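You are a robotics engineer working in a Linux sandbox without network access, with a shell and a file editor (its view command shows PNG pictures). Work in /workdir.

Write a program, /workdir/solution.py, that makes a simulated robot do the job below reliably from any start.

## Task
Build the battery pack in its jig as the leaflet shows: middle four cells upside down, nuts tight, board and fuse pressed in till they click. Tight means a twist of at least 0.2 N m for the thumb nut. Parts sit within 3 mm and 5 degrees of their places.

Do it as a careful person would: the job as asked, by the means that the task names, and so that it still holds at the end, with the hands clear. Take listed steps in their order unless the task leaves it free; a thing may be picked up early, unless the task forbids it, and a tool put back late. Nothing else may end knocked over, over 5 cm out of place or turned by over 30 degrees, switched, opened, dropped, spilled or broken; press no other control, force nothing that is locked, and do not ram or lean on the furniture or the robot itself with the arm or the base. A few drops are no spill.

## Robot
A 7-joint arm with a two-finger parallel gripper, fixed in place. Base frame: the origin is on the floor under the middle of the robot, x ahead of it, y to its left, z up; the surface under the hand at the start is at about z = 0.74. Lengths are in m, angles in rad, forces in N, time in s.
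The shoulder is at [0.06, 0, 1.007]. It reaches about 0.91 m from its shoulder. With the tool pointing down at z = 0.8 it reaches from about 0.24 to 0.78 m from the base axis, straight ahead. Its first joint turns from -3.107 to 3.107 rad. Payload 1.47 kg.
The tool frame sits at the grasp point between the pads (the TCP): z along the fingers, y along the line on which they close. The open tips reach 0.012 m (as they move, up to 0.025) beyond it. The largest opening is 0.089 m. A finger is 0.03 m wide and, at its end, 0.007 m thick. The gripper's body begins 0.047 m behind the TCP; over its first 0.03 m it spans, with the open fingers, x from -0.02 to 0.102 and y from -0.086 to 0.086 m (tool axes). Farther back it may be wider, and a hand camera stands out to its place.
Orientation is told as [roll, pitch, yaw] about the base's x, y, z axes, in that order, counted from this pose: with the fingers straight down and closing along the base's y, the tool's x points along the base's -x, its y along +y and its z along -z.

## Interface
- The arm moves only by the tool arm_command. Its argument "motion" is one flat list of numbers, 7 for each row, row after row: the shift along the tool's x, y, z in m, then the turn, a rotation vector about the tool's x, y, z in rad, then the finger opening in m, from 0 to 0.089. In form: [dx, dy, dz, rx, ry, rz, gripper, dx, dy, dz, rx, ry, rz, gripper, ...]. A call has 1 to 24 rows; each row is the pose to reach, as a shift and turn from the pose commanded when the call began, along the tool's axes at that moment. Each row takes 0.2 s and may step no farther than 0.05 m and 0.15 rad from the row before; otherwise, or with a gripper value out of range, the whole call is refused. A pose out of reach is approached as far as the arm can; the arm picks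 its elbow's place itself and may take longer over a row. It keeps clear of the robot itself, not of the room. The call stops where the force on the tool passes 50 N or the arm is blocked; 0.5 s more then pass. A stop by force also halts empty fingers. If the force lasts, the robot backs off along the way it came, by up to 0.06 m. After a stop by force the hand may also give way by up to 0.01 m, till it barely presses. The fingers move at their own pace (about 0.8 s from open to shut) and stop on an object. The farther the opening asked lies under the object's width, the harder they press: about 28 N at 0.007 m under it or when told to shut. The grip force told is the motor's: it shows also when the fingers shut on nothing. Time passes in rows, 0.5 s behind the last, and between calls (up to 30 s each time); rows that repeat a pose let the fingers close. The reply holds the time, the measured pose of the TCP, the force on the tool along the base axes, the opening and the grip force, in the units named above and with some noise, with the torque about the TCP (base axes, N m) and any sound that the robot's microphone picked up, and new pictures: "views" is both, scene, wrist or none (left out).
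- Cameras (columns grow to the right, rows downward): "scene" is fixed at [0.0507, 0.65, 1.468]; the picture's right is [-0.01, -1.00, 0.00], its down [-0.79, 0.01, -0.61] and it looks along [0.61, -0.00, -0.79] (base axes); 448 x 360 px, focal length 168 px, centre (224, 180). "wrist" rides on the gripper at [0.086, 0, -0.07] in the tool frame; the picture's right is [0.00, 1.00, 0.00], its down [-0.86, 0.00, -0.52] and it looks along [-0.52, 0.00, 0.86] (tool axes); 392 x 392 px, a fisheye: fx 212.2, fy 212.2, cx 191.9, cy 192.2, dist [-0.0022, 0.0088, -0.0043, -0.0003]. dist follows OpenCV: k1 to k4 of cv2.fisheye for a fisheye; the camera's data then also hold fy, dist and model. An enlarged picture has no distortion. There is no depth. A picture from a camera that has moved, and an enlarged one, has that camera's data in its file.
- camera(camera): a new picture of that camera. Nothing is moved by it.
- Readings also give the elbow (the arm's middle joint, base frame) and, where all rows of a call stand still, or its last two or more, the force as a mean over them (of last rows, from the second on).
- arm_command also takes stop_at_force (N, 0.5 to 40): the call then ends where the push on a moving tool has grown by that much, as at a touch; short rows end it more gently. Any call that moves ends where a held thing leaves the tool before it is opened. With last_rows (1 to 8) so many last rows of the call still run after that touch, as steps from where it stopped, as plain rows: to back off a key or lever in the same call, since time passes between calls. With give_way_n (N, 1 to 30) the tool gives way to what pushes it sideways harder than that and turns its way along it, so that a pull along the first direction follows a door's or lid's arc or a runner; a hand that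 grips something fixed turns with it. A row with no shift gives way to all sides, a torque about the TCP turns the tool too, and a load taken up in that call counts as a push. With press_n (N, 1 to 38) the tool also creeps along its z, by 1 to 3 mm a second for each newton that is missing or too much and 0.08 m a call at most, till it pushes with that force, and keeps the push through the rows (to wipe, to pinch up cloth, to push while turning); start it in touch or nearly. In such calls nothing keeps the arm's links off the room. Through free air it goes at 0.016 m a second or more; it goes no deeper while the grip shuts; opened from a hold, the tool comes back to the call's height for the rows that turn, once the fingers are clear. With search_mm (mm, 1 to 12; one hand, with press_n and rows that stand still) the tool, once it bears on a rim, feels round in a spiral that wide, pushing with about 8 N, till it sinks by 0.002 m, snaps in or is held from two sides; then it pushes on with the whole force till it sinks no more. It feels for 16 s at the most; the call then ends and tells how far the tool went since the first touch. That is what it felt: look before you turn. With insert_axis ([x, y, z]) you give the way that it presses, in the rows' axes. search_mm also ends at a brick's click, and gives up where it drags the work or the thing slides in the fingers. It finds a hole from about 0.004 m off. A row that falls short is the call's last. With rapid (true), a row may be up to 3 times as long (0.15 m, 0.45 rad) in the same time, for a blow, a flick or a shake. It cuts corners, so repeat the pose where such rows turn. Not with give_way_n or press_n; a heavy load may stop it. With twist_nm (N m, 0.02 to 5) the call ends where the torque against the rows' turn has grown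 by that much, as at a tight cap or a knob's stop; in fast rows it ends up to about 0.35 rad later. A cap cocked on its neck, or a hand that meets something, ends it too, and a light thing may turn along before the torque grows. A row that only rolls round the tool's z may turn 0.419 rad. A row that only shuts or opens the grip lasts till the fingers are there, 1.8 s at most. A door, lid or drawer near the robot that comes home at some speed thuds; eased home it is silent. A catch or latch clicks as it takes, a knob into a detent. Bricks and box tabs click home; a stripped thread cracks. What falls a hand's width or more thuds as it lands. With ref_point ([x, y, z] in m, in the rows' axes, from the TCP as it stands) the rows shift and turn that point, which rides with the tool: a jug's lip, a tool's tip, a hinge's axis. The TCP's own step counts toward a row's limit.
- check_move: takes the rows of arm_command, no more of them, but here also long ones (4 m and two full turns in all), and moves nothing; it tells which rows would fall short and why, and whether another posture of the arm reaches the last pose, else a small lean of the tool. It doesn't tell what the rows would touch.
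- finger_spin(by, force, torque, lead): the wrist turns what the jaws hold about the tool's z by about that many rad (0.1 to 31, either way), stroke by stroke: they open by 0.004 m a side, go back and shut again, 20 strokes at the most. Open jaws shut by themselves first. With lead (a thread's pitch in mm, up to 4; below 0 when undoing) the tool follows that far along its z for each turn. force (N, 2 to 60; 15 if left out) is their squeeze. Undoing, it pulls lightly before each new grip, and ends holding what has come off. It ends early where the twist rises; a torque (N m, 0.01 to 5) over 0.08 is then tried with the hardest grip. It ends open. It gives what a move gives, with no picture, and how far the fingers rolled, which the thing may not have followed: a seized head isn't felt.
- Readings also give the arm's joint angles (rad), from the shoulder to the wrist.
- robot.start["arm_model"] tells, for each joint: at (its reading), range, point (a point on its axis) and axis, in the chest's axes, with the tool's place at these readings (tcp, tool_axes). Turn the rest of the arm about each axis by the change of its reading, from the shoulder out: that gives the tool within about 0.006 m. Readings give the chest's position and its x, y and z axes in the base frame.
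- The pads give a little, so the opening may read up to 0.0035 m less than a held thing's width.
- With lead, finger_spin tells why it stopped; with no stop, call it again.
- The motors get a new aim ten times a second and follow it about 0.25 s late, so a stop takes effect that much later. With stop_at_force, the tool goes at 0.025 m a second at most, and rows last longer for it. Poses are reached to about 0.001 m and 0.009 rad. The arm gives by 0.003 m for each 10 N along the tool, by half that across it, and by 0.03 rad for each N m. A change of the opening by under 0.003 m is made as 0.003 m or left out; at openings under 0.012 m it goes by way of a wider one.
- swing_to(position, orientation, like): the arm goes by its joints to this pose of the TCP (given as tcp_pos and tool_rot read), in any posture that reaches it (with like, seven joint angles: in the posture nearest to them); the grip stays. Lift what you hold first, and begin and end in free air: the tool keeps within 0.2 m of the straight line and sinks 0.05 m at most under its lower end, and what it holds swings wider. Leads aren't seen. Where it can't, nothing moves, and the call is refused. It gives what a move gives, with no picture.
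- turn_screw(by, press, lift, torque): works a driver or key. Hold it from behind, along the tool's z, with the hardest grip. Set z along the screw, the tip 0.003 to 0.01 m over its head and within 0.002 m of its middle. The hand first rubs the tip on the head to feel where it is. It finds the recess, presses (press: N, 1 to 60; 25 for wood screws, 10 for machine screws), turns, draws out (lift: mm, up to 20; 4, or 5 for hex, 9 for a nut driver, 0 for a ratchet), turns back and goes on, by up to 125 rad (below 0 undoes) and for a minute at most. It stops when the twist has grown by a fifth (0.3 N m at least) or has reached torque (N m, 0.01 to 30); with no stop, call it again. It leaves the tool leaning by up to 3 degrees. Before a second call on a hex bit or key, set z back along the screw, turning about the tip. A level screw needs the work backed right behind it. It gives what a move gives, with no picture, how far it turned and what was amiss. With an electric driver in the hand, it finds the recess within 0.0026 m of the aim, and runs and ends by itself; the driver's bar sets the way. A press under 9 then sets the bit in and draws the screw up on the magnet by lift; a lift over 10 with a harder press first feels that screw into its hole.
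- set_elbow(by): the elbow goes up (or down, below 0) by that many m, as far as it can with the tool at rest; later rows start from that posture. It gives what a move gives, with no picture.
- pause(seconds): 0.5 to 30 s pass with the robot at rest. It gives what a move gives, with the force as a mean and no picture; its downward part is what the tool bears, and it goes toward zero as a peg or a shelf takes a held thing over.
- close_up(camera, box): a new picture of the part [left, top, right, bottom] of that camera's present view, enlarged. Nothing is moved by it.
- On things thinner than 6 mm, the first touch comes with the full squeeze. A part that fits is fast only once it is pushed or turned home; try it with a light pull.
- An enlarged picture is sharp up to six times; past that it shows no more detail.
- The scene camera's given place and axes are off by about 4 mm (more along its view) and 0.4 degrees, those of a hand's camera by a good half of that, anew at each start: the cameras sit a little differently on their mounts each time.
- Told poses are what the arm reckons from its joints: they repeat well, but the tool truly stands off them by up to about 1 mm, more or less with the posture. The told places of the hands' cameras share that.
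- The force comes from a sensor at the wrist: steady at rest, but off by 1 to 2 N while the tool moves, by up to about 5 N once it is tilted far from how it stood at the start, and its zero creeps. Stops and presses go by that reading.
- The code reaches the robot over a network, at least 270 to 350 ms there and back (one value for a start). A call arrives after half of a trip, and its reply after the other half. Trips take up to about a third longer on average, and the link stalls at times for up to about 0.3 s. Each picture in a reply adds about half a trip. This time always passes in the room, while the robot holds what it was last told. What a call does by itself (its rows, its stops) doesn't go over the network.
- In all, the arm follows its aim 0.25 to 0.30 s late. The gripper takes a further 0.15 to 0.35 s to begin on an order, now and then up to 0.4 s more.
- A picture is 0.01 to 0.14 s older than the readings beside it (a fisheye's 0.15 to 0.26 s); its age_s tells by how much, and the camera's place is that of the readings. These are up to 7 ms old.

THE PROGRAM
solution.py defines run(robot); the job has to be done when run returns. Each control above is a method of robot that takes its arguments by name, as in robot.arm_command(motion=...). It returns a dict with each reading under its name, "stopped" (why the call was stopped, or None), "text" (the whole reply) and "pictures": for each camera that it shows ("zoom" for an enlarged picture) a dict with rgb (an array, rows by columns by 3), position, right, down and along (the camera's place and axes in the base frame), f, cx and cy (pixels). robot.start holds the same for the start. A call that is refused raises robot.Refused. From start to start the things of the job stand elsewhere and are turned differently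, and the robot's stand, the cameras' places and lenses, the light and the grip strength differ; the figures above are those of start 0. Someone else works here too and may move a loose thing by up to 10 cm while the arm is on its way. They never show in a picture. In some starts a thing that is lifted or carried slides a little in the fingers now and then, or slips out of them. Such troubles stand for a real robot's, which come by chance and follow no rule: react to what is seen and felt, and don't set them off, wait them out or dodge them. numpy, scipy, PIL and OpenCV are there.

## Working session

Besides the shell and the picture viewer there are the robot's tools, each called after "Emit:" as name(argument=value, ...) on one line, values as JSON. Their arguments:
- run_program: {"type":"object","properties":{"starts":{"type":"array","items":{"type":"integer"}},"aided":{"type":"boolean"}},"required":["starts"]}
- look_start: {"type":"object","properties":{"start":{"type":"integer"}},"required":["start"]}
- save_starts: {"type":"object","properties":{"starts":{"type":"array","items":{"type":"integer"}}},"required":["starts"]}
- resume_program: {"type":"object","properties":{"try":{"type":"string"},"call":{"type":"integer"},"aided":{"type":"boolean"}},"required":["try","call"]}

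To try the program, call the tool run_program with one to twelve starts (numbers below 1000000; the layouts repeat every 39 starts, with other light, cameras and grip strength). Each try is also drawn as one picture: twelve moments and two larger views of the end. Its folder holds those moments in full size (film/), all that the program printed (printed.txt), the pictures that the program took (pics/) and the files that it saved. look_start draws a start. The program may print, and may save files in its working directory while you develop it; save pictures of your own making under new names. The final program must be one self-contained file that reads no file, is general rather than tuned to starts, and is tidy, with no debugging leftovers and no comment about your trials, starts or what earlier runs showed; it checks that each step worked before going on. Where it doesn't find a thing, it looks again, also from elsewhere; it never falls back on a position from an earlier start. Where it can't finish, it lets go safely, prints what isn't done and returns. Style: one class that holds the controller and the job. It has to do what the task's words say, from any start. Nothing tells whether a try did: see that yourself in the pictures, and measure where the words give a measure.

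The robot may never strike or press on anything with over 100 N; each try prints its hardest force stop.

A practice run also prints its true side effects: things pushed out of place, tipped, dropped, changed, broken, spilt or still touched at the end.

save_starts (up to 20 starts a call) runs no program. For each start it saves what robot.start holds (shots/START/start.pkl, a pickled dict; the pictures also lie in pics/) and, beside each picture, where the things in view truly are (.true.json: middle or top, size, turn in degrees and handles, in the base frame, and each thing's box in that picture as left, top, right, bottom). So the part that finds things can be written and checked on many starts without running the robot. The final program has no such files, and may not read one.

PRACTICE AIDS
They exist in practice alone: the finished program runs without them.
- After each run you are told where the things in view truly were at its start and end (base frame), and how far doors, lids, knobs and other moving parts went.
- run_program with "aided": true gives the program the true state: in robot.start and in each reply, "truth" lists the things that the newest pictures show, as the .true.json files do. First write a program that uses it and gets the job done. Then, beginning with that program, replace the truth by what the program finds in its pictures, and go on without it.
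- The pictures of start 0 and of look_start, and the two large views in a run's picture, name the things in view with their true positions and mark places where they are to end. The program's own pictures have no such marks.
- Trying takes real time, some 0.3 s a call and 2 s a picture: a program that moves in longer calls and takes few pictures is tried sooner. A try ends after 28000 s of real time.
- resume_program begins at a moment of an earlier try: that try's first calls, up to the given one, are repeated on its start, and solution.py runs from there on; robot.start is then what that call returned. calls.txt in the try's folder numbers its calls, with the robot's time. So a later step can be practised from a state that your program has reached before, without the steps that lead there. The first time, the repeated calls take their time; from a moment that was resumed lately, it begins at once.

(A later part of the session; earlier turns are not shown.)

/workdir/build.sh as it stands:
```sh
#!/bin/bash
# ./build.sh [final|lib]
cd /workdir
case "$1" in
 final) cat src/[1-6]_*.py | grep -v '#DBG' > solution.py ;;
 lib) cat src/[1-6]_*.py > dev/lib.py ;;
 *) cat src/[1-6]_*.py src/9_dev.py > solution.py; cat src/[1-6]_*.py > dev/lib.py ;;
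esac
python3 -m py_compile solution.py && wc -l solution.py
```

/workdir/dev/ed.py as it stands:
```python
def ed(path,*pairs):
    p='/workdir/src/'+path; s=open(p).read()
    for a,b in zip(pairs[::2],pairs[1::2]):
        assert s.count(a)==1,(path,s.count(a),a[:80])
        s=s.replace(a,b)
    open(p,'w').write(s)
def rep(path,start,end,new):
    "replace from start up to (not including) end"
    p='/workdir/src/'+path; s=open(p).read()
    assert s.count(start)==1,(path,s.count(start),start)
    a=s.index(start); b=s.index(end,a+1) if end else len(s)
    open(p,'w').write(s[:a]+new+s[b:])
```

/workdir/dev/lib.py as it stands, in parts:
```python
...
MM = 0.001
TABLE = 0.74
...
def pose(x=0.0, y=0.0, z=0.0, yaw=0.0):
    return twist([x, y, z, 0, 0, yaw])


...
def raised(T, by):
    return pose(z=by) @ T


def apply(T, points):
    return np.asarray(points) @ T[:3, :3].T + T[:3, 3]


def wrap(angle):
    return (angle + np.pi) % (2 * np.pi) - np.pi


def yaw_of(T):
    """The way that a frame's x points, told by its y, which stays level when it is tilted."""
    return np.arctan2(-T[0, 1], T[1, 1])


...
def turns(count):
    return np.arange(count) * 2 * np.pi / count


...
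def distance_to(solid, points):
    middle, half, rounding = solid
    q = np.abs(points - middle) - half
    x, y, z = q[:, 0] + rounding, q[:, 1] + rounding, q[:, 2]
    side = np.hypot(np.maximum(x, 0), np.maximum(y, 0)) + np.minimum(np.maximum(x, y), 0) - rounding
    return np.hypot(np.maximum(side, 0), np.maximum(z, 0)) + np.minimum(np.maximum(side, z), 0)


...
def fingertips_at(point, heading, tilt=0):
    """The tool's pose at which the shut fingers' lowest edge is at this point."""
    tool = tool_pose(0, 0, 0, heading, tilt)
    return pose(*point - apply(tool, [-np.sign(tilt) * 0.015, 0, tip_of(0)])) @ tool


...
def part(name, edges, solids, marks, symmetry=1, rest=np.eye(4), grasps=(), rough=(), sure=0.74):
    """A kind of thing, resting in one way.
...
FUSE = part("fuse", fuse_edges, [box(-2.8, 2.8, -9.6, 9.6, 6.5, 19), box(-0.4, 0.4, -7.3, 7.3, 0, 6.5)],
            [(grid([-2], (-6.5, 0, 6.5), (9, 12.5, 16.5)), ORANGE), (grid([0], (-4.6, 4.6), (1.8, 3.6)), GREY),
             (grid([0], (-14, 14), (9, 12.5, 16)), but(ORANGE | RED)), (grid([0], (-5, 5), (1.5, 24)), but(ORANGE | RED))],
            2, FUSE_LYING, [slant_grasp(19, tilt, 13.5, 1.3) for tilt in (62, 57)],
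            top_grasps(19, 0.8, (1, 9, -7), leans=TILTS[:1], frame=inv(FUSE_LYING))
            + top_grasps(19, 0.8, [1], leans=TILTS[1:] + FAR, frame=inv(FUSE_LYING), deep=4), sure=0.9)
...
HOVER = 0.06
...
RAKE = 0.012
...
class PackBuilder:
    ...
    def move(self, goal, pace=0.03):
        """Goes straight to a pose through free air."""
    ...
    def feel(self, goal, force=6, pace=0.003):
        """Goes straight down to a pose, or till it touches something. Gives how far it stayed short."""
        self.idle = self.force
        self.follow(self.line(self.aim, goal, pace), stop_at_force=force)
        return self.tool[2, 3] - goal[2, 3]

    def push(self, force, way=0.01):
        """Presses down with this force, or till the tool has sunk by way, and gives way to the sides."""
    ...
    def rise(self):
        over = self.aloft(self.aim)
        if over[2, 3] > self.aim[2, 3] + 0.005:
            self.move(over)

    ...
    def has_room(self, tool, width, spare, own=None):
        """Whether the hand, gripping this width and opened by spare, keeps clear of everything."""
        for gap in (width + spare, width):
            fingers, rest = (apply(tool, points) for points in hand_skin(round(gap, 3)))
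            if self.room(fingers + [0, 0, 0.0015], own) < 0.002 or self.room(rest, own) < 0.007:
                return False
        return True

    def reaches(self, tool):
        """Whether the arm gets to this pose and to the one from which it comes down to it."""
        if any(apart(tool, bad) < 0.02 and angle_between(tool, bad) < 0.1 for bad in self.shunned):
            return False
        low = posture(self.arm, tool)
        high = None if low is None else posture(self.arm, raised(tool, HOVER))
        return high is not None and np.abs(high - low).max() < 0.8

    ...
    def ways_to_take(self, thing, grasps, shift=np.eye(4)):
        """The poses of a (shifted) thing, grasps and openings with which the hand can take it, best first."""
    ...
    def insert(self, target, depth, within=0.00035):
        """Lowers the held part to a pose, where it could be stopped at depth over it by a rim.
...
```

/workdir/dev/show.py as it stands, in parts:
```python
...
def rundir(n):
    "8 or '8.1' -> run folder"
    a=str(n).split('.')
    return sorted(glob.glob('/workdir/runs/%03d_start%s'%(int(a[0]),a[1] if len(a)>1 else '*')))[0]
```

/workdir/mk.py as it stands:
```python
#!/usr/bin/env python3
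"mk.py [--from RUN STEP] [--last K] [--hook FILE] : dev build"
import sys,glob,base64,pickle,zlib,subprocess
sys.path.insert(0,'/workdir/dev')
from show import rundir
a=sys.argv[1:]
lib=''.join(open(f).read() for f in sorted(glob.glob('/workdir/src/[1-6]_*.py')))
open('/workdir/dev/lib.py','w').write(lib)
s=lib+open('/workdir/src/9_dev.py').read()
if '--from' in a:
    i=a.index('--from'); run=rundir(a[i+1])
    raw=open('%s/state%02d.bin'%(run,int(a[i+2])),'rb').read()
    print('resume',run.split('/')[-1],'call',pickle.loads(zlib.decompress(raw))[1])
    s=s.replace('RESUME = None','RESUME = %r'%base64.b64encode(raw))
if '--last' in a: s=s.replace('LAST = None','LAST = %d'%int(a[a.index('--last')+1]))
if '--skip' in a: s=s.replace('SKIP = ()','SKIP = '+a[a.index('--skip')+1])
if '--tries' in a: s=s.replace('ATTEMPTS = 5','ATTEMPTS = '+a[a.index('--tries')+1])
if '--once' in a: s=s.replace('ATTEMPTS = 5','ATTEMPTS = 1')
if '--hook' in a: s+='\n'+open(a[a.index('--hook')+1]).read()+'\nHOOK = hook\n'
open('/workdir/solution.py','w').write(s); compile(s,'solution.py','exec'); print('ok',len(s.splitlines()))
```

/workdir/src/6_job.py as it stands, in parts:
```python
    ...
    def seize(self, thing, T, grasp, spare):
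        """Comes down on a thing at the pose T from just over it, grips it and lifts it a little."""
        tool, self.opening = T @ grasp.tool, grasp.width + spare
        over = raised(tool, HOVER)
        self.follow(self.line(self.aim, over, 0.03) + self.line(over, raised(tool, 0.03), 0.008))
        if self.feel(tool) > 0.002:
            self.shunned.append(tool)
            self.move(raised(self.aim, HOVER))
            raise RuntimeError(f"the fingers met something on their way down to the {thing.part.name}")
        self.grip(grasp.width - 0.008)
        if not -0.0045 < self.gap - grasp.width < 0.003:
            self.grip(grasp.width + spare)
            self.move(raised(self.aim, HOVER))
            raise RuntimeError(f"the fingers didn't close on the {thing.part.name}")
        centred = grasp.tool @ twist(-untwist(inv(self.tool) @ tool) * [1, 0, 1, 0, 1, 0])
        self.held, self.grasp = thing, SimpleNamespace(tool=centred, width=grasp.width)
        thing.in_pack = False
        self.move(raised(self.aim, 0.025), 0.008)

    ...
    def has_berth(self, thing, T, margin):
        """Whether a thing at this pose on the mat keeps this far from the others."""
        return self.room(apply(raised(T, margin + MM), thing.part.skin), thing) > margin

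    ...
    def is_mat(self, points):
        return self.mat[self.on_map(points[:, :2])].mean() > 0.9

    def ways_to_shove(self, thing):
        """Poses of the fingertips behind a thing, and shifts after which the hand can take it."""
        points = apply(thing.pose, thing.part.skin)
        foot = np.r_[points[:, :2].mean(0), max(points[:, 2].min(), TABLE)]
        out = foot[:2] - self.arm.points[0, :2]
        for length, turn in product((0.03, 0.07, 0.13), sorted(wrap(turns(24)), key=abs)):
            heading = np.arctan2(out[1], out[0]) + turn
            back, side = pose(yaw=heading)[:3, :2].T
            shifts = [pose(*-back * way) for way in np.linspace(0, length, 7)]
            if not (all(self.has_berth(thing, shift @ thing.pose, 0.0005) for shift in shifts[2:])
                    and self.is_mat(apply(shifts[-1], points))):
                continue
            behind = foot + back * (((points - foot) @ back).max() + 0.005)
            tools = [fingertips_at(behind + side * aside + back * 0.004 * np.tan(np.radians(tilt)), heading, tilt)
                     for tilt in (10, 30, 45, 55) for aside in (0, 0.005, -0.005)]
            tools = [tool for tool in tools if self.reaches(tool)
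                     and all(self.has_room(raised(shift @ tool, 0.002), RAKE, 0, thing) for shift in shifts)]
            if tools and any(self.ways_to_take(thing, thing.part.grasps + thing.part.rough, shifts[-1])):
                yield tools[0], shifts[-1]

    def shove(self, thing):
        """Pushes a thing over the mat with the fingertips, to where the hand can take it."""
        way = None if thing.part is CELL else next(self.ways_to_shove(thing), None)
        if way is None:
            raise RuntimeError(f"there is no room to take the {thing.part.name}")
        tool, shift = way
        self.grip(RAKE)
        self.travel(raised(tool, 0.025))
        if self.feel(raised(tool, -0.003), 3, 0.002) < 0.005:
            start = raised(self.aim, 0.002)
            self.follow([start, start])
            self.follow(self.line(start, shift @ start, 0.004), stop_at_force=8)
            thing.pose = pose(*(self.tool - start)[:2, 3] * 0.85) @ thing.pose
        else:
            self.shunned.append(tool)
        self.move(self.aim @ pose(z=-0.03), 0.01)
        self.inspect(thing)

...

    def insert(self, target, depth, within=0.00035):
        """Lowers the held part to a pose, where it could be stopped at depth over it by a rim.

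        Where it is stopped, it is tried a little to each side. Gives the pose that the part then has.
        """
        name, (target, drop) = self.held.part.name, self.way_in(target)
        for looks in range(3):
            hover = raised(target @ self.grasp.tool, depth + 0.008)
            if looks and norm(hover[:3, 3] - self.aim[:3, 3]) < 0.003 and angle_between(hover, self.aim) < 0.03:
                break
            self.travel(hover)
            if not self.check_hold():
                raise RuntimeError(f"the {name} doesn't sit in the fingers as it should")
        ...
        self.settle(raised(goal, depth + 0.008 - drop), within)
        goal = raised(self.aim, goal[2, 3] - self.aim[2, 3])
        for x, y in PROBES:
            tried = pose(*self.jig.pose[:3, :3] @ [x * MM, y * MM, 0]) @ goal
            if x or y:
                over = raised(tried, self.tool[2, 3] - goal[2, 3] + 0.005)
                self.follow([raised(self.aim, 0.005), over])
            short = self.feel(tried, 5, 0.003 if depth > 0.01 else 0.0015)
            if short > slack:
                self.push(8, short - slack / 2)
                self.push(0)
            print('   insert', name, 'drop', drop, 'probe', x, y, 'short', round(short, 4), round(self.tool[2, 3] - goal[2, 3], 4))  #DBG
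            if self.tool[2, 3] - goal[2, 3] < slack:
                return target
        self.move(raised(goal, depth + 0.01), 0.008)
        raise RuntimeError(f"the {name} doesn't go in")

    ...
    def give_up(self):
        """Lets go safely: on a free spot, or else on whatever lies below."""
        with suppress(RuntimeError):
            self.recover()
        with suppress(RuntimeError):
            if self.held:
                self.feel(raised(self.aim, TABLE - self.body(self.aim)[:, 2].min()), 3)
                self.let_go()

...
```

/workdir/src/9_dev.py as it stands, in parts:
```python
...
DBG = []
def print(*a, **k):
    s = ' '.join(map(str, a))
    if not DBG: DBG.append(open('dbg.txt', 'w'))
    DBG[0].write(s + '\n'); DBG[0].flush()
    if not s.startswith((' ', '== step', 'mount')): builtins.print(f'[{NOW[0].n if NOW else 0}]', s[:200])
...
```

```bash
cd /workdir && cat src/1_geom.py src/3_vision.py; cat dev/h3.py dev/h4.py dev/t15.py dev/ed.py
```

```text
"""Builds the battery pack in its jig, in the order of the leaflet.

The parts are found by colour in the wrist camera's pictures and then measured by fitting their
edges. Poses are 4 x 4 matrices in the base frame. A part's frame has z up as the part sits in the
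pack, x towards the pack's red end and its origin in the middle of its foot.
"""
from contextlib import suppress
from functools import lru_cache
from itertools import product
from types import SimpleNamespace

import cv2
import numpy as np
from numpy.linalg import inv, norm
from scipy.spatial.transform import Rotation

MM = 0.001
TABLE = 0.74
OPEN = 0.089
FINGERS_DOWN = np.diag([-1.0, 1.0, -1.0])
STRAIGHT_ELBOW = 0.4


# ---------------------------------------------------------------- geometry

def twist(v):
    """The pose that shifts by v[:3] and turns by the rotation vector v[3:]."""
    T = np.eye(4)
    T[:3, :3] = cv2.Rodrigues(np.array(v[3:], float))[0]
    T[:3, 3] = v[:3]
    return T


def untwist(T):
    return np.r_[T[:3, 3], Rotation.from_matrix(T[:3, :3]).as_rotvec()]


def pose(x=0.0, y=0.0, z=0.0, yaw=0.0):
    return twist([x, y, z, 0, 0, yaw])


def pitch(degrees):
    return twist([0, 0, 0, 0, np.radians(degrees), 0])


def raised(T, by):
    return pose(z=by) @ T


def apply(T, points):
    return np.asarray(points) @ T[:3, :3].T + T[:3, 3]


def wrap(angle):
    return (angle + np.pi) % (2 * np.pi) - np.pi


def yaw_of(T):
    """The way that a frame's x points, told by its y, which stays level when it is tilted."""
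    return np.arctan2(-T[0, 1], T[1, 1])


def upright(T):
    return abs(T[2, 2]) > 0.9


def angle_between(A, B):
    return np.arccos(np.clip(((A[:3, :3] * B[:3, :3]).sum() - 1) / 2, -1, 1))


def apart(A, B):
    return norm(A[:2, 3] - B[:2, 3])


def tool_pose(x, y, z, heading, tilt=0.0):
    """Fingers down and the camera towards heading; a tilt (degrees) lifts the camera's side."""
    return pose(x, y, z, heading + np.pi) @ pitch(180 + tilt)


def heading_of(tool):
    return wrap(yaw_of(tool) + np.pi)


def turns(count):
    return np.arange(count) * 2 * np.pi / count


def grid(xs, ys, zs):
    return np.array(list(product(xs, ys, zs)), float) * MM


def box(x0, x1, y0, y1, z0, z1, rounding=0.0):
    """A solid, given in mm: its middle, half sizes and the radius of its upright edges, in m."""
    low, high = np.array([x0, y0, z0]) * MM, np.array([x1, y1, z1]) * MM
    return (low + high) / 2, (high - low) / 2, rounding * MM


def distance_to(solid, points):
    middle, half, rounding = solid
    q = np.abs(points - middle) - half
    x, y, z = q[:, 0] + rounding, q[:, 1] + rounding, q[:, 2]
    side = np.hypot(np.maximum(x, 0), np.maximum(y, 0)) + np.minimum(np.maximum(x, y), 0) - rounding
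    return np.hypot(np.maximum(side, 0), np.maximum(z, 0)) + np.minimum(np.maximum(side, z), 0)


def hides(solid, eye, points):
    """Which of the points the solid hides from the eye."""
    middle, half, rounding = solid
    half = half - np.array([rounding, rounding, 0]) * 0.15
    way = points - eye + 1e-12
    a, b = (middle - half - eye) / way, (middle + half - eye) / way
    enter, leave = np.minimum(a, b).max(-1), np.maximum(a, b).min(-1)
    return (enter < leave) & (enter > 0) & (enter < 1 - MM / norm(way, axis=-1))


def skin(solid, spacing):
    """Points spread over a solid's faces."""
    middle, half, _ = solid
    axes = [np.linspace(-h, h, int(np.ceil(2 * h / spacing)) + 1) for h in half]
    points = np.stack(np.meshgrid(*axes), -1).reshape(-1, 3)
    return points[(np.abs(points) > half - 1e-9).any(1)] + middle


# ---------------------------------------------------------------- the hand

def tip_of(gap):
    """How far the fingertips, which swing on links, reach beyond the TCP at this opening."""
    return np.sqrt(0.055 ** 2 - (gap / 2 - 0.009) ** 2) - 0.030


def hand_solids(gap):
    """The fingers (first four), their links and the gripper's body, in the tool frame."""
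    h, t = gap / 2 / MM, tip_of(gap) / MM
    solids = []
    for width, thick, z0, z1 in ((15, 7, t - 18, t), (16, 11, t - 40, t - 18),
                                 (18, 24, t - 58, t - 40), (20, 42, -77, t - 58)):
        solids += [box(-width, width, h, h + thick, z0, z1), box(-width, width, -h - thick, -h, z0, z1)]
    return solids + [box(-22, 22, -50, 50, -77, -42), box(-38, 38, -55, 55, -170, -52)]


@lru_cache(maxsize=None)
def hand_skin(gap):
    """Points on the fingers, and points on the rest of the hand, its camera and the wrist."""
    solids = hand_solids(gap)
    rest = [skin(s, 0.011) for s in solids[4:-1]]
    rest += [skin(s, 0.016) for s in (solids[-1], box(55, 104, -28, 28, -120, -55))]
    rest += [skin(box(-45, 45, -45, 45, -210, -170), 0.03), skin(box(-62, 62, -70, 70, -300, -210), 0.04)]
    return np.vstack([skin(s, 0.004) for s in solids[:4]]), np.vstack(rest)


def top_grasps(width, height, alongs=(0,), headings=(0, np.pi), leans=((0, 0),), frame=np.eye(4), deep=10):
    """Grasps from above, with the fingers' lowest point at this height in a frame of the part (mm).

    A grasp is the tool's pose in the part's frame and the width between the pads. A lean is a tilt
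    and a roll, in degrees. The pads' lowest mm, by deep, are centred on the place along the frame's x.
    """
    grasps, tip = [], tip_of(width * MM) / MM
    for (tilt, roll), along, heading in product(leans, alongs, headings):
        tool = tool_pose(0, 0, 0, heading, tilt) @ twist([0, 0, 0, np.radians(roll), 0, 0])
        pad = apply(tool, grid(range(-15, 16), [0], tip - np.arange(20)))
        middle = pad[pad[:, 2] < pad[:, 2].min() + deep * MM].mean(0)
        lowest = apply(tool, grid((-15, 15), (-width / 2, width / 2), [tip]))[:, 2].min()
        shift = np.array([along, 0, height]) * MM - [*middle[:2], lowest]
        grasps.append(SimpleNamespace(tool=frame @ pose(*shift) @ tool, width=width * MM))
    return grasps


def slant_grasp(width, tilt, height, depth, frame=np.eye(4)):
    """A grasp by one corner of the fingers, which allows a quarter turn between lying and standing.

    With the part LYING, the tool has this tilt, and the corner is its lowest point: at this height
    on the part's z axis and by depth below it (mm).
    """
    tool = tool_pose(0, 0, 0, np.pi if tilt > 0 else 0, tilt)
    corner = apply(tool, [-np.sign(tilt) * 0.015, 0, tip_of(width * MM)])
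    shift = np.array([height, 0, -depth]) * MM - corner
    return SimpleNamespace(tool=frame @ inv(LYING) @ pose(*shift) @ tool, width=width * MM)


def fingertips_at(point, heading, tilt=0):
    """The tool's pose at which the shut fingers' lowest edge is at this point."""
    tool = tool_pose(0, 0, 0, heading, tilt)
    return pose(*point - apply(tool, [-np.sign(tilt) * 0.015, 0, tip_of(0)])) @ tool


LYING = pitch(90)


# ---------------------------------------------------------------- the arm

def arm_of(start):
    """The arm's joints and its tool, in the base frame, at the readings of the arm's model."""
    model, chest, tool = start["arm_model"], pose(*start["chest position"]), np.eye(4)
    chest[:3, :3] = Rotation.from_matrix(np.transpose(start["chest axes"])).as_matrix()
    tool[:3, :3], tool[:3, 3] = Rotation.from_matrix(np.transpose(model["tool_axes"])).as_matrix(), model["tcp"]
    return SimpleNamespace(at=np.array(model["at"]), range=np.array(model["range"]), tool=chest @ tool,
                           points=apply(chest, model["point"]), axes=model["axis"] @ chest[:3, :3].T)


def forward(arm, joints):
    """The tool's pose at these joint angles, and a point and the direction of each joint's axis."""
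    T, points, axes = np.eye(4), [], []
    for point, axis, angle in zip(arm.points, arm.axes, joints - arm.at):
        points.append(apply(T, point))
        axes.append(T[:3, :3] @ axis)
        step = twist([0, 0, 0, *axis * angle])
        step[:3, 3] = point - step[:3, :3] @ point
        T = T @ step
    return T @ arm.tool, np.array(points), np.array(axes)


def posture(arm, tool):
    """Joint angles for a pose, elbow up and well within the joints' ranges; None if there are none."""
    wrist = apply(tool, [0, 0, -0.25]) - arm.points[1]
    if norm(wrist) > 0.74 or norm(wrist[:2]) < 0.2:
        return None
    azimuth = np.arctan2(wrist[1], wrist[0])
    joints = np.array([azimuth, 0.1, 0, 1.9, 0, 1.1, wrap(azimuth - heading_of(tool))])
    for round_ in range(40):
        reached, points, axes = forward(arm, joints)
        error = np.r_[tool[:3, 3] - reached[:3, 3], 0.3 * untwist(tool @ inv(reached))[3:]]
        J = np.r_[np.cross(axes, reached[:3, 3] - points).T, 0.3 * axes.T]
        solve = J.T @ inv(J @ J.T + 1e-4 * np.eye(6))
        ease = -joints * [0, 0, 0.5, 0, 0.1, 0, 0] * (round_ < 25)
        step = solve @ (error - J @ ease) + ease
        joints += step * min(1, 0.4 / (np.abs(step).max() + 1e-9))
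        joints[6] = wrap(joints[6])
        if np.abs(step).max() < 0.003:
            break
    within = (joints > arm.range[:, 0] + 0.15).all() and (joints < arm.range[:, 1] - 0.15).all()
    return joints if norm(error) < MM and within and joints[3] > STRAIGHT_ELBOW + 0.25 else None

# ---------------------------------------------------------------- pictures

MAT_COLOUR = np.array([76, 130, 102]) / 255
PLAN_REACH = 0.42


def camera_pose(picture):
    T = np.eye(4)
    T[:3, :3] = Rotation.from_matrix(np.c_[picture["right"], picture["down"], picture["along"]]).as_matrix()
    T[:3, 3] = picture["position"]
    return T


def make_view(picture, camera):
    return SimpleNamespace(image=picture["rgb"].astype(np.float32) / 255, camera=camera, blockers=[],
                           f=np.array([picture["f"], picture.get("fy", picture["f"])]),
                           centre=np.array([picture["cx"], picture["cy"]]) - 0.5,
                           dist=picture["dist"] if picture.get("model") == "fisheye" else None)


def bent(dist, angle):
    return np.polyval([*dist[::-1], 1], angle ** 2)


def project(view, points):
    p = (points - view.camera[:3, 3]) @ view.camera[:3, :3]
    if view.dist is None:
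        return view.centre + view.f * p[..., :2] / np.maximum(p[..., 2:], 1e-6)
    radius = norm(p[..., :2], axis=-1, keepdims=True) + 1e-12
    angle = np.arctan2(radius, p[..., 2:])
    return view.centre + view.f * p[..., :2] / radius * angle * bent(view.dist, np.minimum(angle, 1.3))


def rays(view, pixels):
    """Unit rays through these pixels, in the camera's axes."""
    xy = (pixels - view.centre) / view.f
    radius = norm(xy, axis=-1, keepdims=True) + 1e-12
    angle = np.arctan(radius) if view.dist is None else radius / bent(view.dist, radius / bent(view.dist, radius))
    return np.concatenate([xy / radius * np.sin(angle), np.cos(angle)], -1)


def in_picture(view, points):
    pixels = project(view, points)
    inside = (pixels > 4).all(-1) & (pixels < np.array(view.image.shape[1::-1]) - 5).all(-1)
    return inside if view.dist is None else inside & (norm(pixels - view.centre, axis=-1) < 1.0 * view.f[0])


def in_sight(view, points, owner=None):
    """Which points are in the picture and hidden by nothing that is known, but for their owner."""
    seen = in_picture(view, points)
    for thing, T, solids in view.blockers:
        if thing is not owner or thing is None:
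            back = inv(T)
            eye, local = apply(back, view.camera[:3, 3]), apply(back, points)
            for solid in solids:
                seen &= ~hides(solid, eye, local)
    return seen


def steep(view, points, slope):
    """Which points lie no farther aside of the camera than this many times their depth under it."""
    way = points - view.camera[:3, 3]
    return norm(way[:, :2], axis=1) < -way[:, 2] * slope


def colours_of(image):
    """The colour class of each pixel, with the green mat as the standard for cast and exposure."""
    r, g, b = np.moveaxis(image, -1, 0)
    green = (g > 1.3 * r) & (g > 1.08 * b) & (g > 0.2)
    if green.sum() > 2000:
        image = image * (MAT_COLOUR / np.median(image[green], 0)).astype(np.float32)
    hue, strength, value = np.moveaxis(cv2.cvtColor(image, cv2.COLOR_RGB2HSV), -1, 0)
    classes = np.array([RED, ORANGE, YELLOW, OTHER, MAT, TEAL, BLUE, OTHER, RED], np.uint16)
    colours = classes[np.digitize(hue, [11, 36, 70, 115, 170, 203, 250, 330])]
    colours[strength < 0.23] = GREY
    colours[(value < 0.2) | ((value < 0.38) & (strength < 0.3))] = DARK
    return colours


def shows(view, points, colours):
    """The share of these points that show one of these colours."""
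    pixels = project(view, points)[None].astype(np.float32)
    return (cv2.remap(colours_of(view.image), pixels, None, cv2.INTER_NEAREST) & colours > 0).mean()


def plan_of(view, hidden):
    """The picture's colours laid out on the table's plane, a mm to a pixel; 0 where nothing shows."""
    steps = np.arange(-PLAN_REACH, PLAN_REACH, MM)
    x, y = np.meshgrid(steps + view.camera[0, 3], steps + view.camera[1, 3], indexing="ij")
    pixels = project(view, np.stack([x, y, np.full_like(x, TABLE)], -1)).astype(np.float32)
    shown = cv2.remap((~hidden).astype(np.uint8), pixels, None, cv2.INTER_NEAREST) > 0
    image = cv2.remap(cv2.GaussianBlur(view.image, (0, 0), 0.5), pixels, None, cv2.INTER_LINEAR)
    colours = colours_of(image * shown[..., None]) * shown
    colours[[0, -1]] = colours[:, [0, -1]] = 0
    return colours


def on_plan(view, places, heights):
    """The plan's colours for points at these places (x + iy) and heights."""
    eye, last = view.camera[:3, 3], len(view.plan) - 1
    scale = (eye[2] - TABLE) / np.maximum(eye[2] - heights, 0.01) / MM
    at = (places - eye[0] - 1j * eye[1]) * scale + (PLAN_REACH / MM + 0.5) * (1 + 1j)
    return view.plan[np.clip(at.real, 0, last).astype(int), np.clip(at.imag, 0, last).astype(int)]


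def match(view, points, colours, spots, yaws):
    """The share of these marks that show their colours, for each spot and yaw."""
    places = (points[:, 0] + 1j * points[:, 1]) * np.exp(1j * yaws)[:, None] + spots @ [[1], [1j]]
    shown = on_plan(view, places, points[:, 2])
    return ((shown & colours) > 0).sum(1) / np.maximum((shown > 0).sum(1), 0.75 * len(points))


def candidates(view, part, height, least):
    """Poses, best first, at which the marks of a part resting at this height agree with the view."""
    rest, symmetry = raised(part.rest, height), part.symmetry if upright(part.rest) else 1
    marks = [(apply(rest, points), colours) for points, colours in part.marks]
    (anchor, *_), colour = marks[0]
    size = max(norm(points[:, :2], axis=1).max() for points, _ in marks)
    stride = int(np.clip(size / 0.012, 2, 6))
    area = (view.plan & colour > 0).astype(np.uint8)
    if size > 0.03:
        area -= cv2.erode(area, np.ones((19, 19), np.uint8))
    eye = view.camera[:3, 3]
    seeds = np.argwhere(area[::stride, ::stride]) * stride * MM - PLAN_REACH
    seeds = seeds * (eye[2] - anchor[2]) / (eye[2] - TABLE) + eye[:2]
    count = int(np.clip(size / 0.0012, 24, 120)) // symmetry if symmetry else 1
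    yaws = np.repeat(turns(count) / max(symmetry, 1), len(seeds))
    arm = (anchor[0] + 1j * anchor[1]) * np.exp(1j * yaws)
    spots, score = np.tile(seeds, (count, 1)) - np.c_[arm.real, arm.imag], np.ones(len(yaws))
    for group in marks:
        score = score * match(view, *group, spots, yaws)
        spots, yaws, score = spots[score > least], yaws[score > least], score[score > least]
    found = []
    while len(score) and len(found) < 20:
        best = score.argmax()
        near = norm(spots - spots[best], axis=1) < max(0.5 * size, 0.012)
        turn = wrap((yaws - yaws[best]) * symmetry) / max(symmetry, 1)
        alike = near & (score > 0.85 * score[best]) & (np.abs(turn) < 0.4)
        found.append((score[best], pose(*spots[alike].mean(0), 0, yaws[best] + turn[alike].mean()) @ rest))
        spots, yaws, score = spots[~near], yaws[~near], score[~near]
    return found


def trace(view, thing, T, reach):
    """Seeks a thing's edges in a view, within reach (m) of where the pose T puts them.

    Gives the edge points that are in sight, for each the normal (camera axes) of the plane of sight
    through the edge that was found, and whether one was found.
    """
    eye = view.camera[:3, 3]
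    rows = np.vstack(thing.part.edges(apply(inv(T), eye) / MM))
    rows = rows[in_sight(view, apply(T, rows[:, :3]), thing)]
    if not len(rows):
        return rows[:, :3], rows[:, :3], np.zeros(0, bool)
    points = apply(T, rows[:, :3])
    pixels = project(view, points)
    along = project(view, points + 1e-4 * rows[:, 3:6] @ T[:3, :3].T) - pixels
    along /= norm(along, axis=1, keepdims=True) + 1e-12
    across = along[:, ::-1] * [1, -1]
    outward = project(view, points + 1e-4 * rows[:, 6:9] @ T[:3, :3].T) - pixels
    across *= np.where((outward * across).sum(1, keepdims=True) < 0, -1, 1)
    reach = max(1.5, reach * view.f[0] / norm(points - eye, axis=1).mean())
    offsets = np.arange(-reach - 1.5, reach + 1.6, 0.5)
    at = pixels[:, None] + offsets[:, None] * across[:, None]
    profile = sum(cv2.remap(view.image, (at + k * along[:, None]).astype(np.float32), None, cv2.INTER_CUBIC)
                  for k in (-1, 0, 1)) / 3
    step, offsets = profile[:, :-4] - profile[:, 4:], offsets[3:-3]
    step = np.where(rows[:, 9:].any(1)[:, None], (step * rows[:, None, 9:]).sum(2), norm(step, axis=2) / 1.7)
    before, here, after = step[:, :-2], step[:, 1:-1], step[:, 2:]
    peaks = here * (here >= before) * (here > after)
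    best = np.arange(len(rows)), (peaks * np.exp(-0.5 * (offsets / reach) ** 2)).argmax(1)
    bend = np.minimum(before[best] - 2 * here[best] + after[best], -1e-6)
    hit = pixels + (offsets[best[1]] + np.clip((before[best] - after[best]) / bend, -1, 1) / 4)[:, None] * across
    normals = np.cross(rays(view, hit - along), rays(view, hit + along))
    return rows[:, :3], normals / (norm(normals, axis=1, keepdims=True) + 1e-12), peaks[best] > 0.035


def misses(view, T, points, normals):
    """By how many pixels points miss their planes of sight, and how a twist of the base frame about
    its origin changes that."""
    points, normals = apply(T, points), normals @ view.camera[:3, :3].T
    way = points - view.camera[:3, 3]
    scale = view.f[0] / norm(way, axis=1)
    return (way * normals).sum(1) * scale, points, normals * scale[:, None]


def slopes(frame, points, normals):
    """The change of the misses with a twist of the points in this frame."""
    return np.c_[normals @ frame[:3, :3], np.cross(points - frame[:3, 3], normals) @ frame[:3, :3]]


def weights(view, miss, found, points, reach):
    width = np.maximum(0.6, 0.35 * reach * view.f[0] / norm(points - view.camera[:3, 3], axis=1))
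    return found / (1 + (miss / width) ** 2) ** 2 / width ** 2


def fit(views, thing, T, slack, reach=0.004, frame=None):
    """Fits a thing's edges to views, from the pose T on. Gives the pose and the share of edges met.

    slack tells how far it may shift and turn on each axis of the frame (else: level, at the thing).
    """
    frame = pose(*T[:3, 3]) if frame is None else frame
    stiffness, change = 1 / np.maximum(slack, 1e-7) ** 2, np.zeros(6)
    start = inv(frame) @ T
    for reach in np.geomspace(reach, 0.0005, 4):
        traces = [trace(view, thing, T, reach) for view in views]
        for _ in range(4):
            normal, pull, met = np.diag(stiffness), -stiffness * change, []
            for view, (local, normals, found) in zip(views, traces):
                miss, points, normals = misses(view, T, local, normals)
                J = slopes(frame @ pose(*change[:3]), points, normals)
                w = weights(view, miss, found, points, reach) * min(1, 12 / max(len(miss), 1))
                normal, pull = normal + J.T @ (J * w[:, None]), pull - J.T @ (w * miss)
                met += list(found & (np.abs(miss) < 0.6 + view.f[0] / 1000))
            change = change + np.linalg.solve(normal, pull)
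            T = frame @ twist(change) @ start
    return T, sum(met) / max(len(met), 15)


def best_fit(view, thing, guesses, slack, reach):
    return max((fit([view], thing, guess, slack, reach) for guess in guesses), key=lambda result: result[1])


def patch_planes(view, colours, near):
    """Outward normals of planes of sight that touch the patch of these colours next to a point."""
    mask = cv2.morphologyEx((colours_of(view.image) & colours > 0).astype(np.uint8), cv2.MORPH_OPEN, np.ones((5, 5)))
    _, labels, stats, middles = cv2.connectedComponentsWithStats(mask)
    merit = stats[1:, cv2.CC_STAT_AREA] / (norm(middles[1:] - project(view, near), axis=1) + 40) ** 2
    if not len(merit):
        return np.zeros((0, 3))
    pixels, outs = np.argwhere(labels == merit.argmax() + 1)[:, ::-1], circle(1 / MM, 0, 24)[:, :2]
    rim, along = pixels[(pixels @ outs.T).argmax(0)], outs[:, ::-1] * [1, -1]
    normals = np.cross(rays(view, rim - along), rays(view, rim + along))
    return normals / norm(normals, axis=1, keepdims=True) @ view.camera[:3, :3].T


def fit_block(views, half, colours, near):
    """The pose of a block, with these half sizes, that fills its patches in the views, and its miss (m)."""
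    normals = [patch_planes(view, colours, near) for view in views]
    if min(map(len, normals)) == 0:
        return pose(*near), np.inf
    offsets = np.concatenate([n @ view.camera[:3, 3] for n, view in zip(normals, views)])
    normals, attitudes = np.vstack(normals), Rotation.random(20000, random_state=0).as_matrix()
    offsets = offsets - np.abs(normals @ attitudes) @ half
    middles = offsets @ np.linalg.pinv(normals).T
    miss = np.abs(middles @ normals.T - offsets).mean(1)
    T = pose(*middles[miss.argmin()])
    T[:3, :3] = attitudes[miss.argmin()]
    return T, miss.min()


def fit_mount(views, jig):
    """Fits the jig's pose and the error of the camera's mount to views from several sides.

    Each view also gets a small error of its own, as the arm doesn't stand quite where it reckons.
    """
    told, T, error = [view.camera for view in views], jig.pose, np.zeros((len(views) + 1, 6))
    slack = np.r_[[0.01] * 3, 1e-7, 1e-7, 0.05, [0.002] * 3, [0.004] * 3,
                  np.tile([0.0002] * 3 + [0.0003] * 3, len(views))]
    guesses = [pose(*shift) @ T for shift in grid((-7, 0, 7), (-7, 0, 7), [0])]
    apparent = [best_fit(view, jig, guesses, [0.005, 0.005, 0.005, 0.005, 0.005, 0.05], 0.005)[0] for view in views]
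    traces = [trace(view, jig, seen, 0.001) for view, seen in zip(views, apparent)]
    for reach in (0.02, 0.002, 0.001, 0.0006, 0.0005):
        for _ in range(4):
            normal, pull, met = np.diag(1 / slack ** 2), -np.r_[np.zeros(6), error.ravel()] / slack ** 2, []
            for k, (view, (local, normals, found)) in enumerate(zip(views, traces)):
                miss, points, normals = misses(view, T, local, normals)
                J = np.zeros((len(miss), len(slack)))
                J[:, :6] = slopes(T, points, normals)
                J[:, 6:12] = J[:, 12 + 6 * k:18 + 6 * k] = -slopes(view.camera, points, normals)
                w = weights(view, miss, found, points, reach)
                normal, pull = normal + J.T @ (J * w[:, None]), pull - J.T @ (w * miss)
                met += list(found & (np.abs(miss) < 1))
            change = np.linalg.solve(normal, pull)
            T, error = T @ twist(change[:6]), error + change[6:].reshape(-1, 6)
            for view, camera, own in zip(views, told, error[1:]):
                view.camera = camera @ twist(error[0] + own)
        traces = [trace(view, jig, T, min(reach, 0.001)) for view in views]
    print('mount', (error[0] * 1000).round(2), 'own', np.abs(error[1:] * 1000).max(0).round(2))  #DBG
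    return T, twist(error[0]), np.mean(met)

def hook(b):
    b.get_ready(); save(b, 1)
    print('ready', b.robot.n, b.robot.t, [(t.part.name[:6], round(t.score, 2), t.pose[:3, 3].round(3).tolist()) for t in b.things if t.part in (FUSE, BOARD, UPPER, TUMBLED)], len(b.loose(CELL)))
    def fuse():
        for _ in range(3):
            f = b.find(FUSE, TUMBLED)[0]
            print('fuse', f.part.name, f.doubts, f.pose[:3, 3])
            if f.part is FUSE and not f.doubts and f.pose[2, 3] < TABLE + 0.006: break
            b.lay_flat(f)
        f = b.find(FUSE)[0]
        b.fetch(f, FUSE.grasps)
        b.travel(raised(b.aim, 0.01))
        print('hold', b.check_hold(), b.robot.n)
        b.set_down(FUSE)
    def first():
        for part in (UPPER, LID):
            u = b.find(part)[0]; b.inspect(u); print('riders', [(t.part.name, t.score, t.pose[:3, 3]) for t in b.riders(u)])
    b.build([('first', first), ('fuse', fuse)])
    print('end', b.robot.n, b.robot.t, time.process_time())
def hook(b):
    f = b.find(FUSE)[0]; b.fetch(f, FUSE.grasps)
    seat = b.seat(16, 0, 91.6, BOARD)
    target, drop = b.way_in(seat)
    for x, y, top in ((3.5, 0, 22), (-1.4, 0, 14), (1.4, 0, 14), (0, 0, 45)):
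        b.travel(raised(target @ b.grasp.tool, 0.0145)); b.check_hold()
        goal = pose(*b.jig.pose[:3, :3] @ [x * MM, y * MM, 0]) @ target @ b.grasp.tool
        b.settle(raised(goal, 0.0145))
        b.feel(raised(b.aim, -0.0145), 4, 0.0015)
        for force in (4, 8, 14, 22, 30, 38, 45):
            if force > top: break
            b.push(force)
            print('P', x, y, force, ((b.tool - goal)[:3, 3] @ b.jig.pose[:3, :3] * 1000).round(1), (b.force - b.idle) @ b.jig.pose[:3, :3], b.clicked, b.robot.n)
            if force == 4: b.clicked = False
            if force == 8: b.close_up(apply(seat, FUSE.corners))
        b.push(0)
        print('  rest', ((b.tool - goal)[:3, 3] @ b.jig.pose[:3, :3] * 1000).round(1))
        if b.clicked: break
    print('sits', b.leave(target))
from off import *
b=state('16.7',21); f=b.loose(FUSE)[0]; f.part=FUSE
for e in fits('16.7'):
    if e['part']!='fuse': continue
    f.pose=e['T']
    t=time.time(); print(e['n'],f.pose[:3,3],'take',any(b.ways_to_take(f,FUSE.grasps)),any(b.ways_to_take(f,FUSE.rough)),end=' ')
    w=next(b.ways_to_shove(f),None); print(None if w is None else (w[0][:3,3]-f.pose[:3,3],round(np.degrees(np.arccos(-w[0][2,2]))),w[1][:3,3]),round(time.time()-t,1))
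rest=b.loose(REST)[0]; rng=np.random.default_rng(0); n=0
for k in range(40):
    f.pose=pose(*apply(rest.pose,[rng.uniform(-0.09,0.15),rng.choice([-1,1])*rng.uniform(0.03,0.04),-0.018]),rng.uniform(0,7))@FUSE.rest
    if not b.has_berth(f,f.pose,0.0003): continue
    t=time.time(); take=any(b.ways_to_take(f,FUSE.rough)); w=True if take else next(b.ways_to_shove(f),None)
    print((apply(inv(rest.pose),f.pose[:3,3])*1000).round()[:2],'take' if take else 'NONE' if w is None else 'shove %.2f'%norm(w[1][:3,3]),round(time.time()-t,1),end=' | ')
def ed(path,*pairs):
    p='/workdir/src/'+path; s=open(p).read()
    for a,b in zip(pairs[::2],pairs[1::2]):
        assert s.count(a)==1,(path,s.count(a),a[:80])
        s=s.replace(a,b)
    open(p,'w').write(s)
def rep(path,start,end,new):
    "replace from start up to (not including) end"
    p='/workdir/src/'+path; s=open(p).read()
    assert s.count(start)==1,(path,s.count(start),start)
    a=s.index(start); b=s.index(end,a+1) if end else len(s)
    open(p,'w').write(s[:a]+new+s[b:])
```

```bash
cd /workdir && ls runs 2>/dev/null | tail -20; ls; cat dev/off.py; python3 - <<'E'
import sys; sys.path.insert(0,'dev')
from show import rundir
print(rundir('16.7'))
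E
for s in 7; do d=$(python3 -c "
import sys; sys.path.insert(0,'dev')
from show import rundir
print(rundir('16.$s'))"); grep -n "step 21" -A60 $d/dbg.txt | cut -c1-200 | head -70; done
```

```text
011_start0
012_start0
013_start0
014_start3
014_start4
014_start5
014_start6
015_start15
015_start19
015_start3
015_start5
015_start6
015_start7
016_start0
016_start11
016_start15
016_start4
016_start5
016_start7
017_start0
__pycache__
build.sh
dev
lg.sh
mk.py
mont.py
ov.py
pics
runs
shots
solution.py
src
start0
import sys,pickle,time,glob,re; sys.path.insert(0,'/workdir/dev')
import lib
from lib import *
from show import grid as mont, load, pic_of
np.set_printoptions(suppress=True,linewidth=200,precision=3)
from show import rundir
class Fake:
    Refused=KeyError
    def __init__(s,start): s.start=start
def builder(run):
    st=int(run.split('start')[-1])
    start=pickle.load(open('/workdir/shots/%d/start.pkl'%st,'rb'))
    b=PackBuilder(Fake(start)); b.debug=lambda *a,**k:None; b.trace_=lambda tag,t:print('   ',tag,t.part.name,round(t.score,2),t.pose[:3,3].round(3))
    return b
def planimg(plan):
    cols={0:(0,0,0),MAT:(60,130,90),GREY:(200,200,200),DARK:(50,50,50),RED:(255,0,0),ORANGE:(255,140,0),YELLOW:(255,255,0),BLUE:(0,0,255),TEAL:(0,220,220),OTHER:(255,0,255)}
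    im=np.zeros(plan.shape+(3,),np.uint8)
    for k,c in cols.items(): im[plan==k]=c
    return im[::-1,::-1].copy()

import zlib
PARTS={p.name:p for p in SOUGHT}
def state(run,k):
    run=rundir(run)
    b=builder(run); first,n,st=pickle.loads(zlib.decompress(open('%s/state%02d.bin'%(run,k),'rb').read()))
    vars(b).update(st)
    b.things=[SimpleNamespace(**{'doubts':0,**t,'part':PARTS[t['part']]}) for t in st['things']]
    b.jig,b.held=(None if st[a] is None else b.things[st[a]] for a in ('jig','held'))
    return b
def mapimg(b,s=800):
    im=np.zeros((900,900,3),np.uint8)+40
    px=lambda p:(int(700-p[1]*s),int(780-p[0]*s))
    for p in np.argwhere(b.mat)*MAP_STEP-MAP_REACH: cv2.circle(im,px(p),2,(50,110,80),-1)
    for t in b.things:
        cv2.polylines(im,[cv2.convexHull(np.array([px(p) for p in apply(t.pose,t.part.corners)]))],True,(255,255,255))
        if t.part is not CELL: cv2.putText(im,t.part.name[:6],px(t.pose[:3,3]),0,0.4,(255,255,0))
    for r in (0.33,0.62): cv2.circle(im,px((0.06,0)),int(r*s),(120,120,255))
    return im,px

def fits(run):
    f=open(rundir(run)+'/fits.pkl','rb'); out=[]
    while True:
        try: out.append(pickle.load(f))
        except EOFError: return out
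def fitview(run,e):
    "view and thing of a recorded fit"
    pic=load(pic_of(rundir(run))[e['n']]); view=make_view(pic,e['camera'])
    things=[SimpleNamespace(part=PARTS[p],pose=T,own=o) for p,T,o in e['things']]
    view.blockers=[(None,e['tool'],hand_solids(e['gap']))]+[(t,t.pose,t.part.solids) for t in things]
    return view,next(t for t in things if t.own)
/workdir/runs/016_start7
63:== step 21 fuse call 515 t 1303.5 cpu 40
64-fuse: the fingers didn't close on the fuse
65-fuse: the fingers didn't close on the fuse
66-fuse: there is no room to take the fuse
67-fuse: the fingers didn't close on the fuse
68-fuse: there is no room to take the fuse
69-== end call 564 t 1381.5 cpu 52
70-   cells 0
```

```bash
cd /workdir/dev && cat > e.py <<'E'
from ed import *
rep('6_job.py','    def ways_to_shove(self, thing):','    def shove(self, thing):','''    def ways_to_shove(self, thing):
        """Poses of the fingertips behind a thing, and shifts after which the hand can take it."""
        points = apply(thing.pose, thing.part.skin)
        foot = np.r_[points[:, :2].mean(0), max(points[:, 2].min(), TABLE)]
        out = foot[:2] - self.arm.points[0, :2]
        headings = [yaw_of(wall.pose) + turn for wall in self.things for turn in turns(4)
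                    if wall is not thing and distance_to(wall.part.solids[0], apply(inv(wall.pose), points)).min() < 0.03]
        headings += [np.arctan2(out[1], out[0]) + turn for turn in sorted(wrap(turns(24)), key=abs)]
        for length, heading in product((0.03, 0.07, 0.13, 0.2), headings):
            back, side = pose(yaw=heading)[:3, :2].T
            shifts = [pose(*-back * way) for way in np.linspace(0, length, 7)]
            if not (all(self.has_berth(thing, shift @ thing.pose, 0.0001) for shift in shifts[2:])
                    and self.is_mat(apply(shifts[-1], points))):
                continue
            behind = foot + back * (((points - foot) @ back).max() + 0.005)
            tools = (fingertips_at(behind + side * aside * MM + back * 0.004 * np.tan(np.radians(tilt)), heading, tilt)
                     for aside in (0, 4, -4, 8, -8, 12, -12) for tilt in (10, 30, 45, 55))
            tool = next((tool for tool in tools if all(self.has_room(raised(shift @ tool, 0.002), RAKE, 0, thing)
                                                       for shift in shifts) and self.reaches(tool)), None)
            if tool is not None and any(self.ways_to_take(thing, thing.part.grasps + thing.part.rough, shifts[-1])):
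                yield tool, shifts[-1]

''')
ed('6_job.py',
'''        if self.feel(tool) > 0.002:
            self.shunned''','''        if self.feel(tool) > 0.002 and self.feel(tool, 3) > 0.002:
            self.shunned''',
'''    def insert(self, target, depth, within=0.00035):
        """Lowers the held part to a pose, where it could be stopped at depth over it by a rim.

        Where it is stopped, it is tried a little to each side. Gives the pose that the part then has.
        """''','''    def sinks(self, way, force):
        """Presses with this force at most, and takes the load off. Tells whether the tool sank by way."""
        level = self.tool[2, 3] - way
        self.push(force, way + MM)
        sank = self.tool[2, 3] < level
        self.push(0)
        return sank

    def insert(self, target, depth, within=0.00035):
        """Lowers the held part to a pose, where it could be stopped at depth over it by a rim.

        Where it is stopped, it is tried a little to each side. The fuse is stopped in its socket too,
        but there by springs that give. Gives the pose that the part is to have.
        """''',
'''            if short > slack:
                self.push(8, short - slack / 2)
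                self.push(0)
            print('   insert', name, 'drop', drop, 'probe', x, y, 'short', round(short, 4), round(self.tool[2, 3] - goal[2, 3], 4))  #DBG
            if self.tool[2, 3] - goal[2, 3] < slack:
                return target
''','''            print('   insert', name, 'drop', drop, 'probe', x, y, 'short', round(short, 4))  #DBG
            if short < slack or (self.sinks(0.0008, 16) if self.held.part is FUSE else self.sinks(short - slack, 8)):
                return target
''')
E
python3 e.py && cd .. && ./build.sh lib && cd dev && time python3 t15.py
```

```text
1899 solution.py
519 [0.611 0.082 0.742] take False False (array([-0.029,  0.022,  0.025]), 10, array([ 0.023, -0.019, -0.   ])) 0.5
531 [0.62  0.078 0.742] take False False (array([-0.032,  0.019,  0.025]), 10, array([ 0.023, -0.019, -0.   ])) 0.5
543 [0.629 0.073 0.742] take False False (array([0.015, 0.02 , 0.025]), 10, array([-0.019, -0.023, -0.   ])) 0.2
549 [0.629 0.073 0.742] take False False (array([0.015, 0.02 , 0.025]), 10, array([-0.019, -0.023, -0.   ])) 0.2
561 [0.638 0.068 0.742] take False True (array([0.009, 0.025, 0.025]), 10, array([-0.019, -0.023, -0.   ])) 0.1
[102. -27.] take 0.0 | [73. 38.] shove 0.03 1.0 | [-97.  29.] NONE 2.1 | [88. 50.] take 0.0 | [-26. -44.] shove 0.03 0.7 | [-64. -25.] take 0.0 | [-1. 29.] take 0.0 | [86. 40.] shove 0.03 0.9 | [-54.  49.] take 0.0 | [-23. -49.] shove 0.03 0.6 | [  8. -38.] shove 0.03 0.8 | [43. 27.] shove 0.13 2.3 | [-39. -48.] take 0.0 | [100. -39.] shove 0.07 1.1 | [55. 26.] shove 0.03 0.6 | [134. -46.] shove 0.03 0.2 | [55. 24.] shove 0.13 1.9 | [26. 46.] shove 0.03 0.9 | [137.  38.] shove 0.03 0.4 | [17. 36.] shove 0.03 1.2 | [  2. -47.] shove 0.03 0.6 | [-70.  28.] shove 0.03 1.1 | [139.  27.] take 0.0 | [136. -43.] shove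 0.03 0.5 | [132. -44.] shove 0.03 0.5 | [112.  33.] shove 0.03 1.0 | [33. 29.] take 0.0 | [ 78. -45.] shove 0.03 1.0 | [ 88. -27.] take 0.0 | [-79.  23.] shove 0.03 0.8 | [ 54. -41.] shove 0.07 1.7 | [ 39. -36.] shove 0.03 1.0 | [ 33. -36.] shove 0.07 1.6 | [ 72. -38.] shove 0.03 0.7 | 
real	0m27.591s
user	0m27.432s
sys	0m0.083s
```

```bash
cd /workdir/dev && cat > e.py <<'E'
from ed import *
ed('6_job.py','''        with suppress(RuntimeError):
            self.rise()
        print("Not done''','''        with suppress(RuntimeError):
            self.rise()
            self.move(raised(self.aim, HOVER))
        print("Not done''')
E
python3 e.py && cd .. && ./mk.py && nproc && free -g | head -2 && df -h /workdir | tail -1 && du -sh runs
```

```text
ok 1886
2
               total        used        free      shared  buff/cache   available
Mem:               3           0           3           0           0           3
/dev/vda        252G  2.0G   80G   3% /
591M	runs
```

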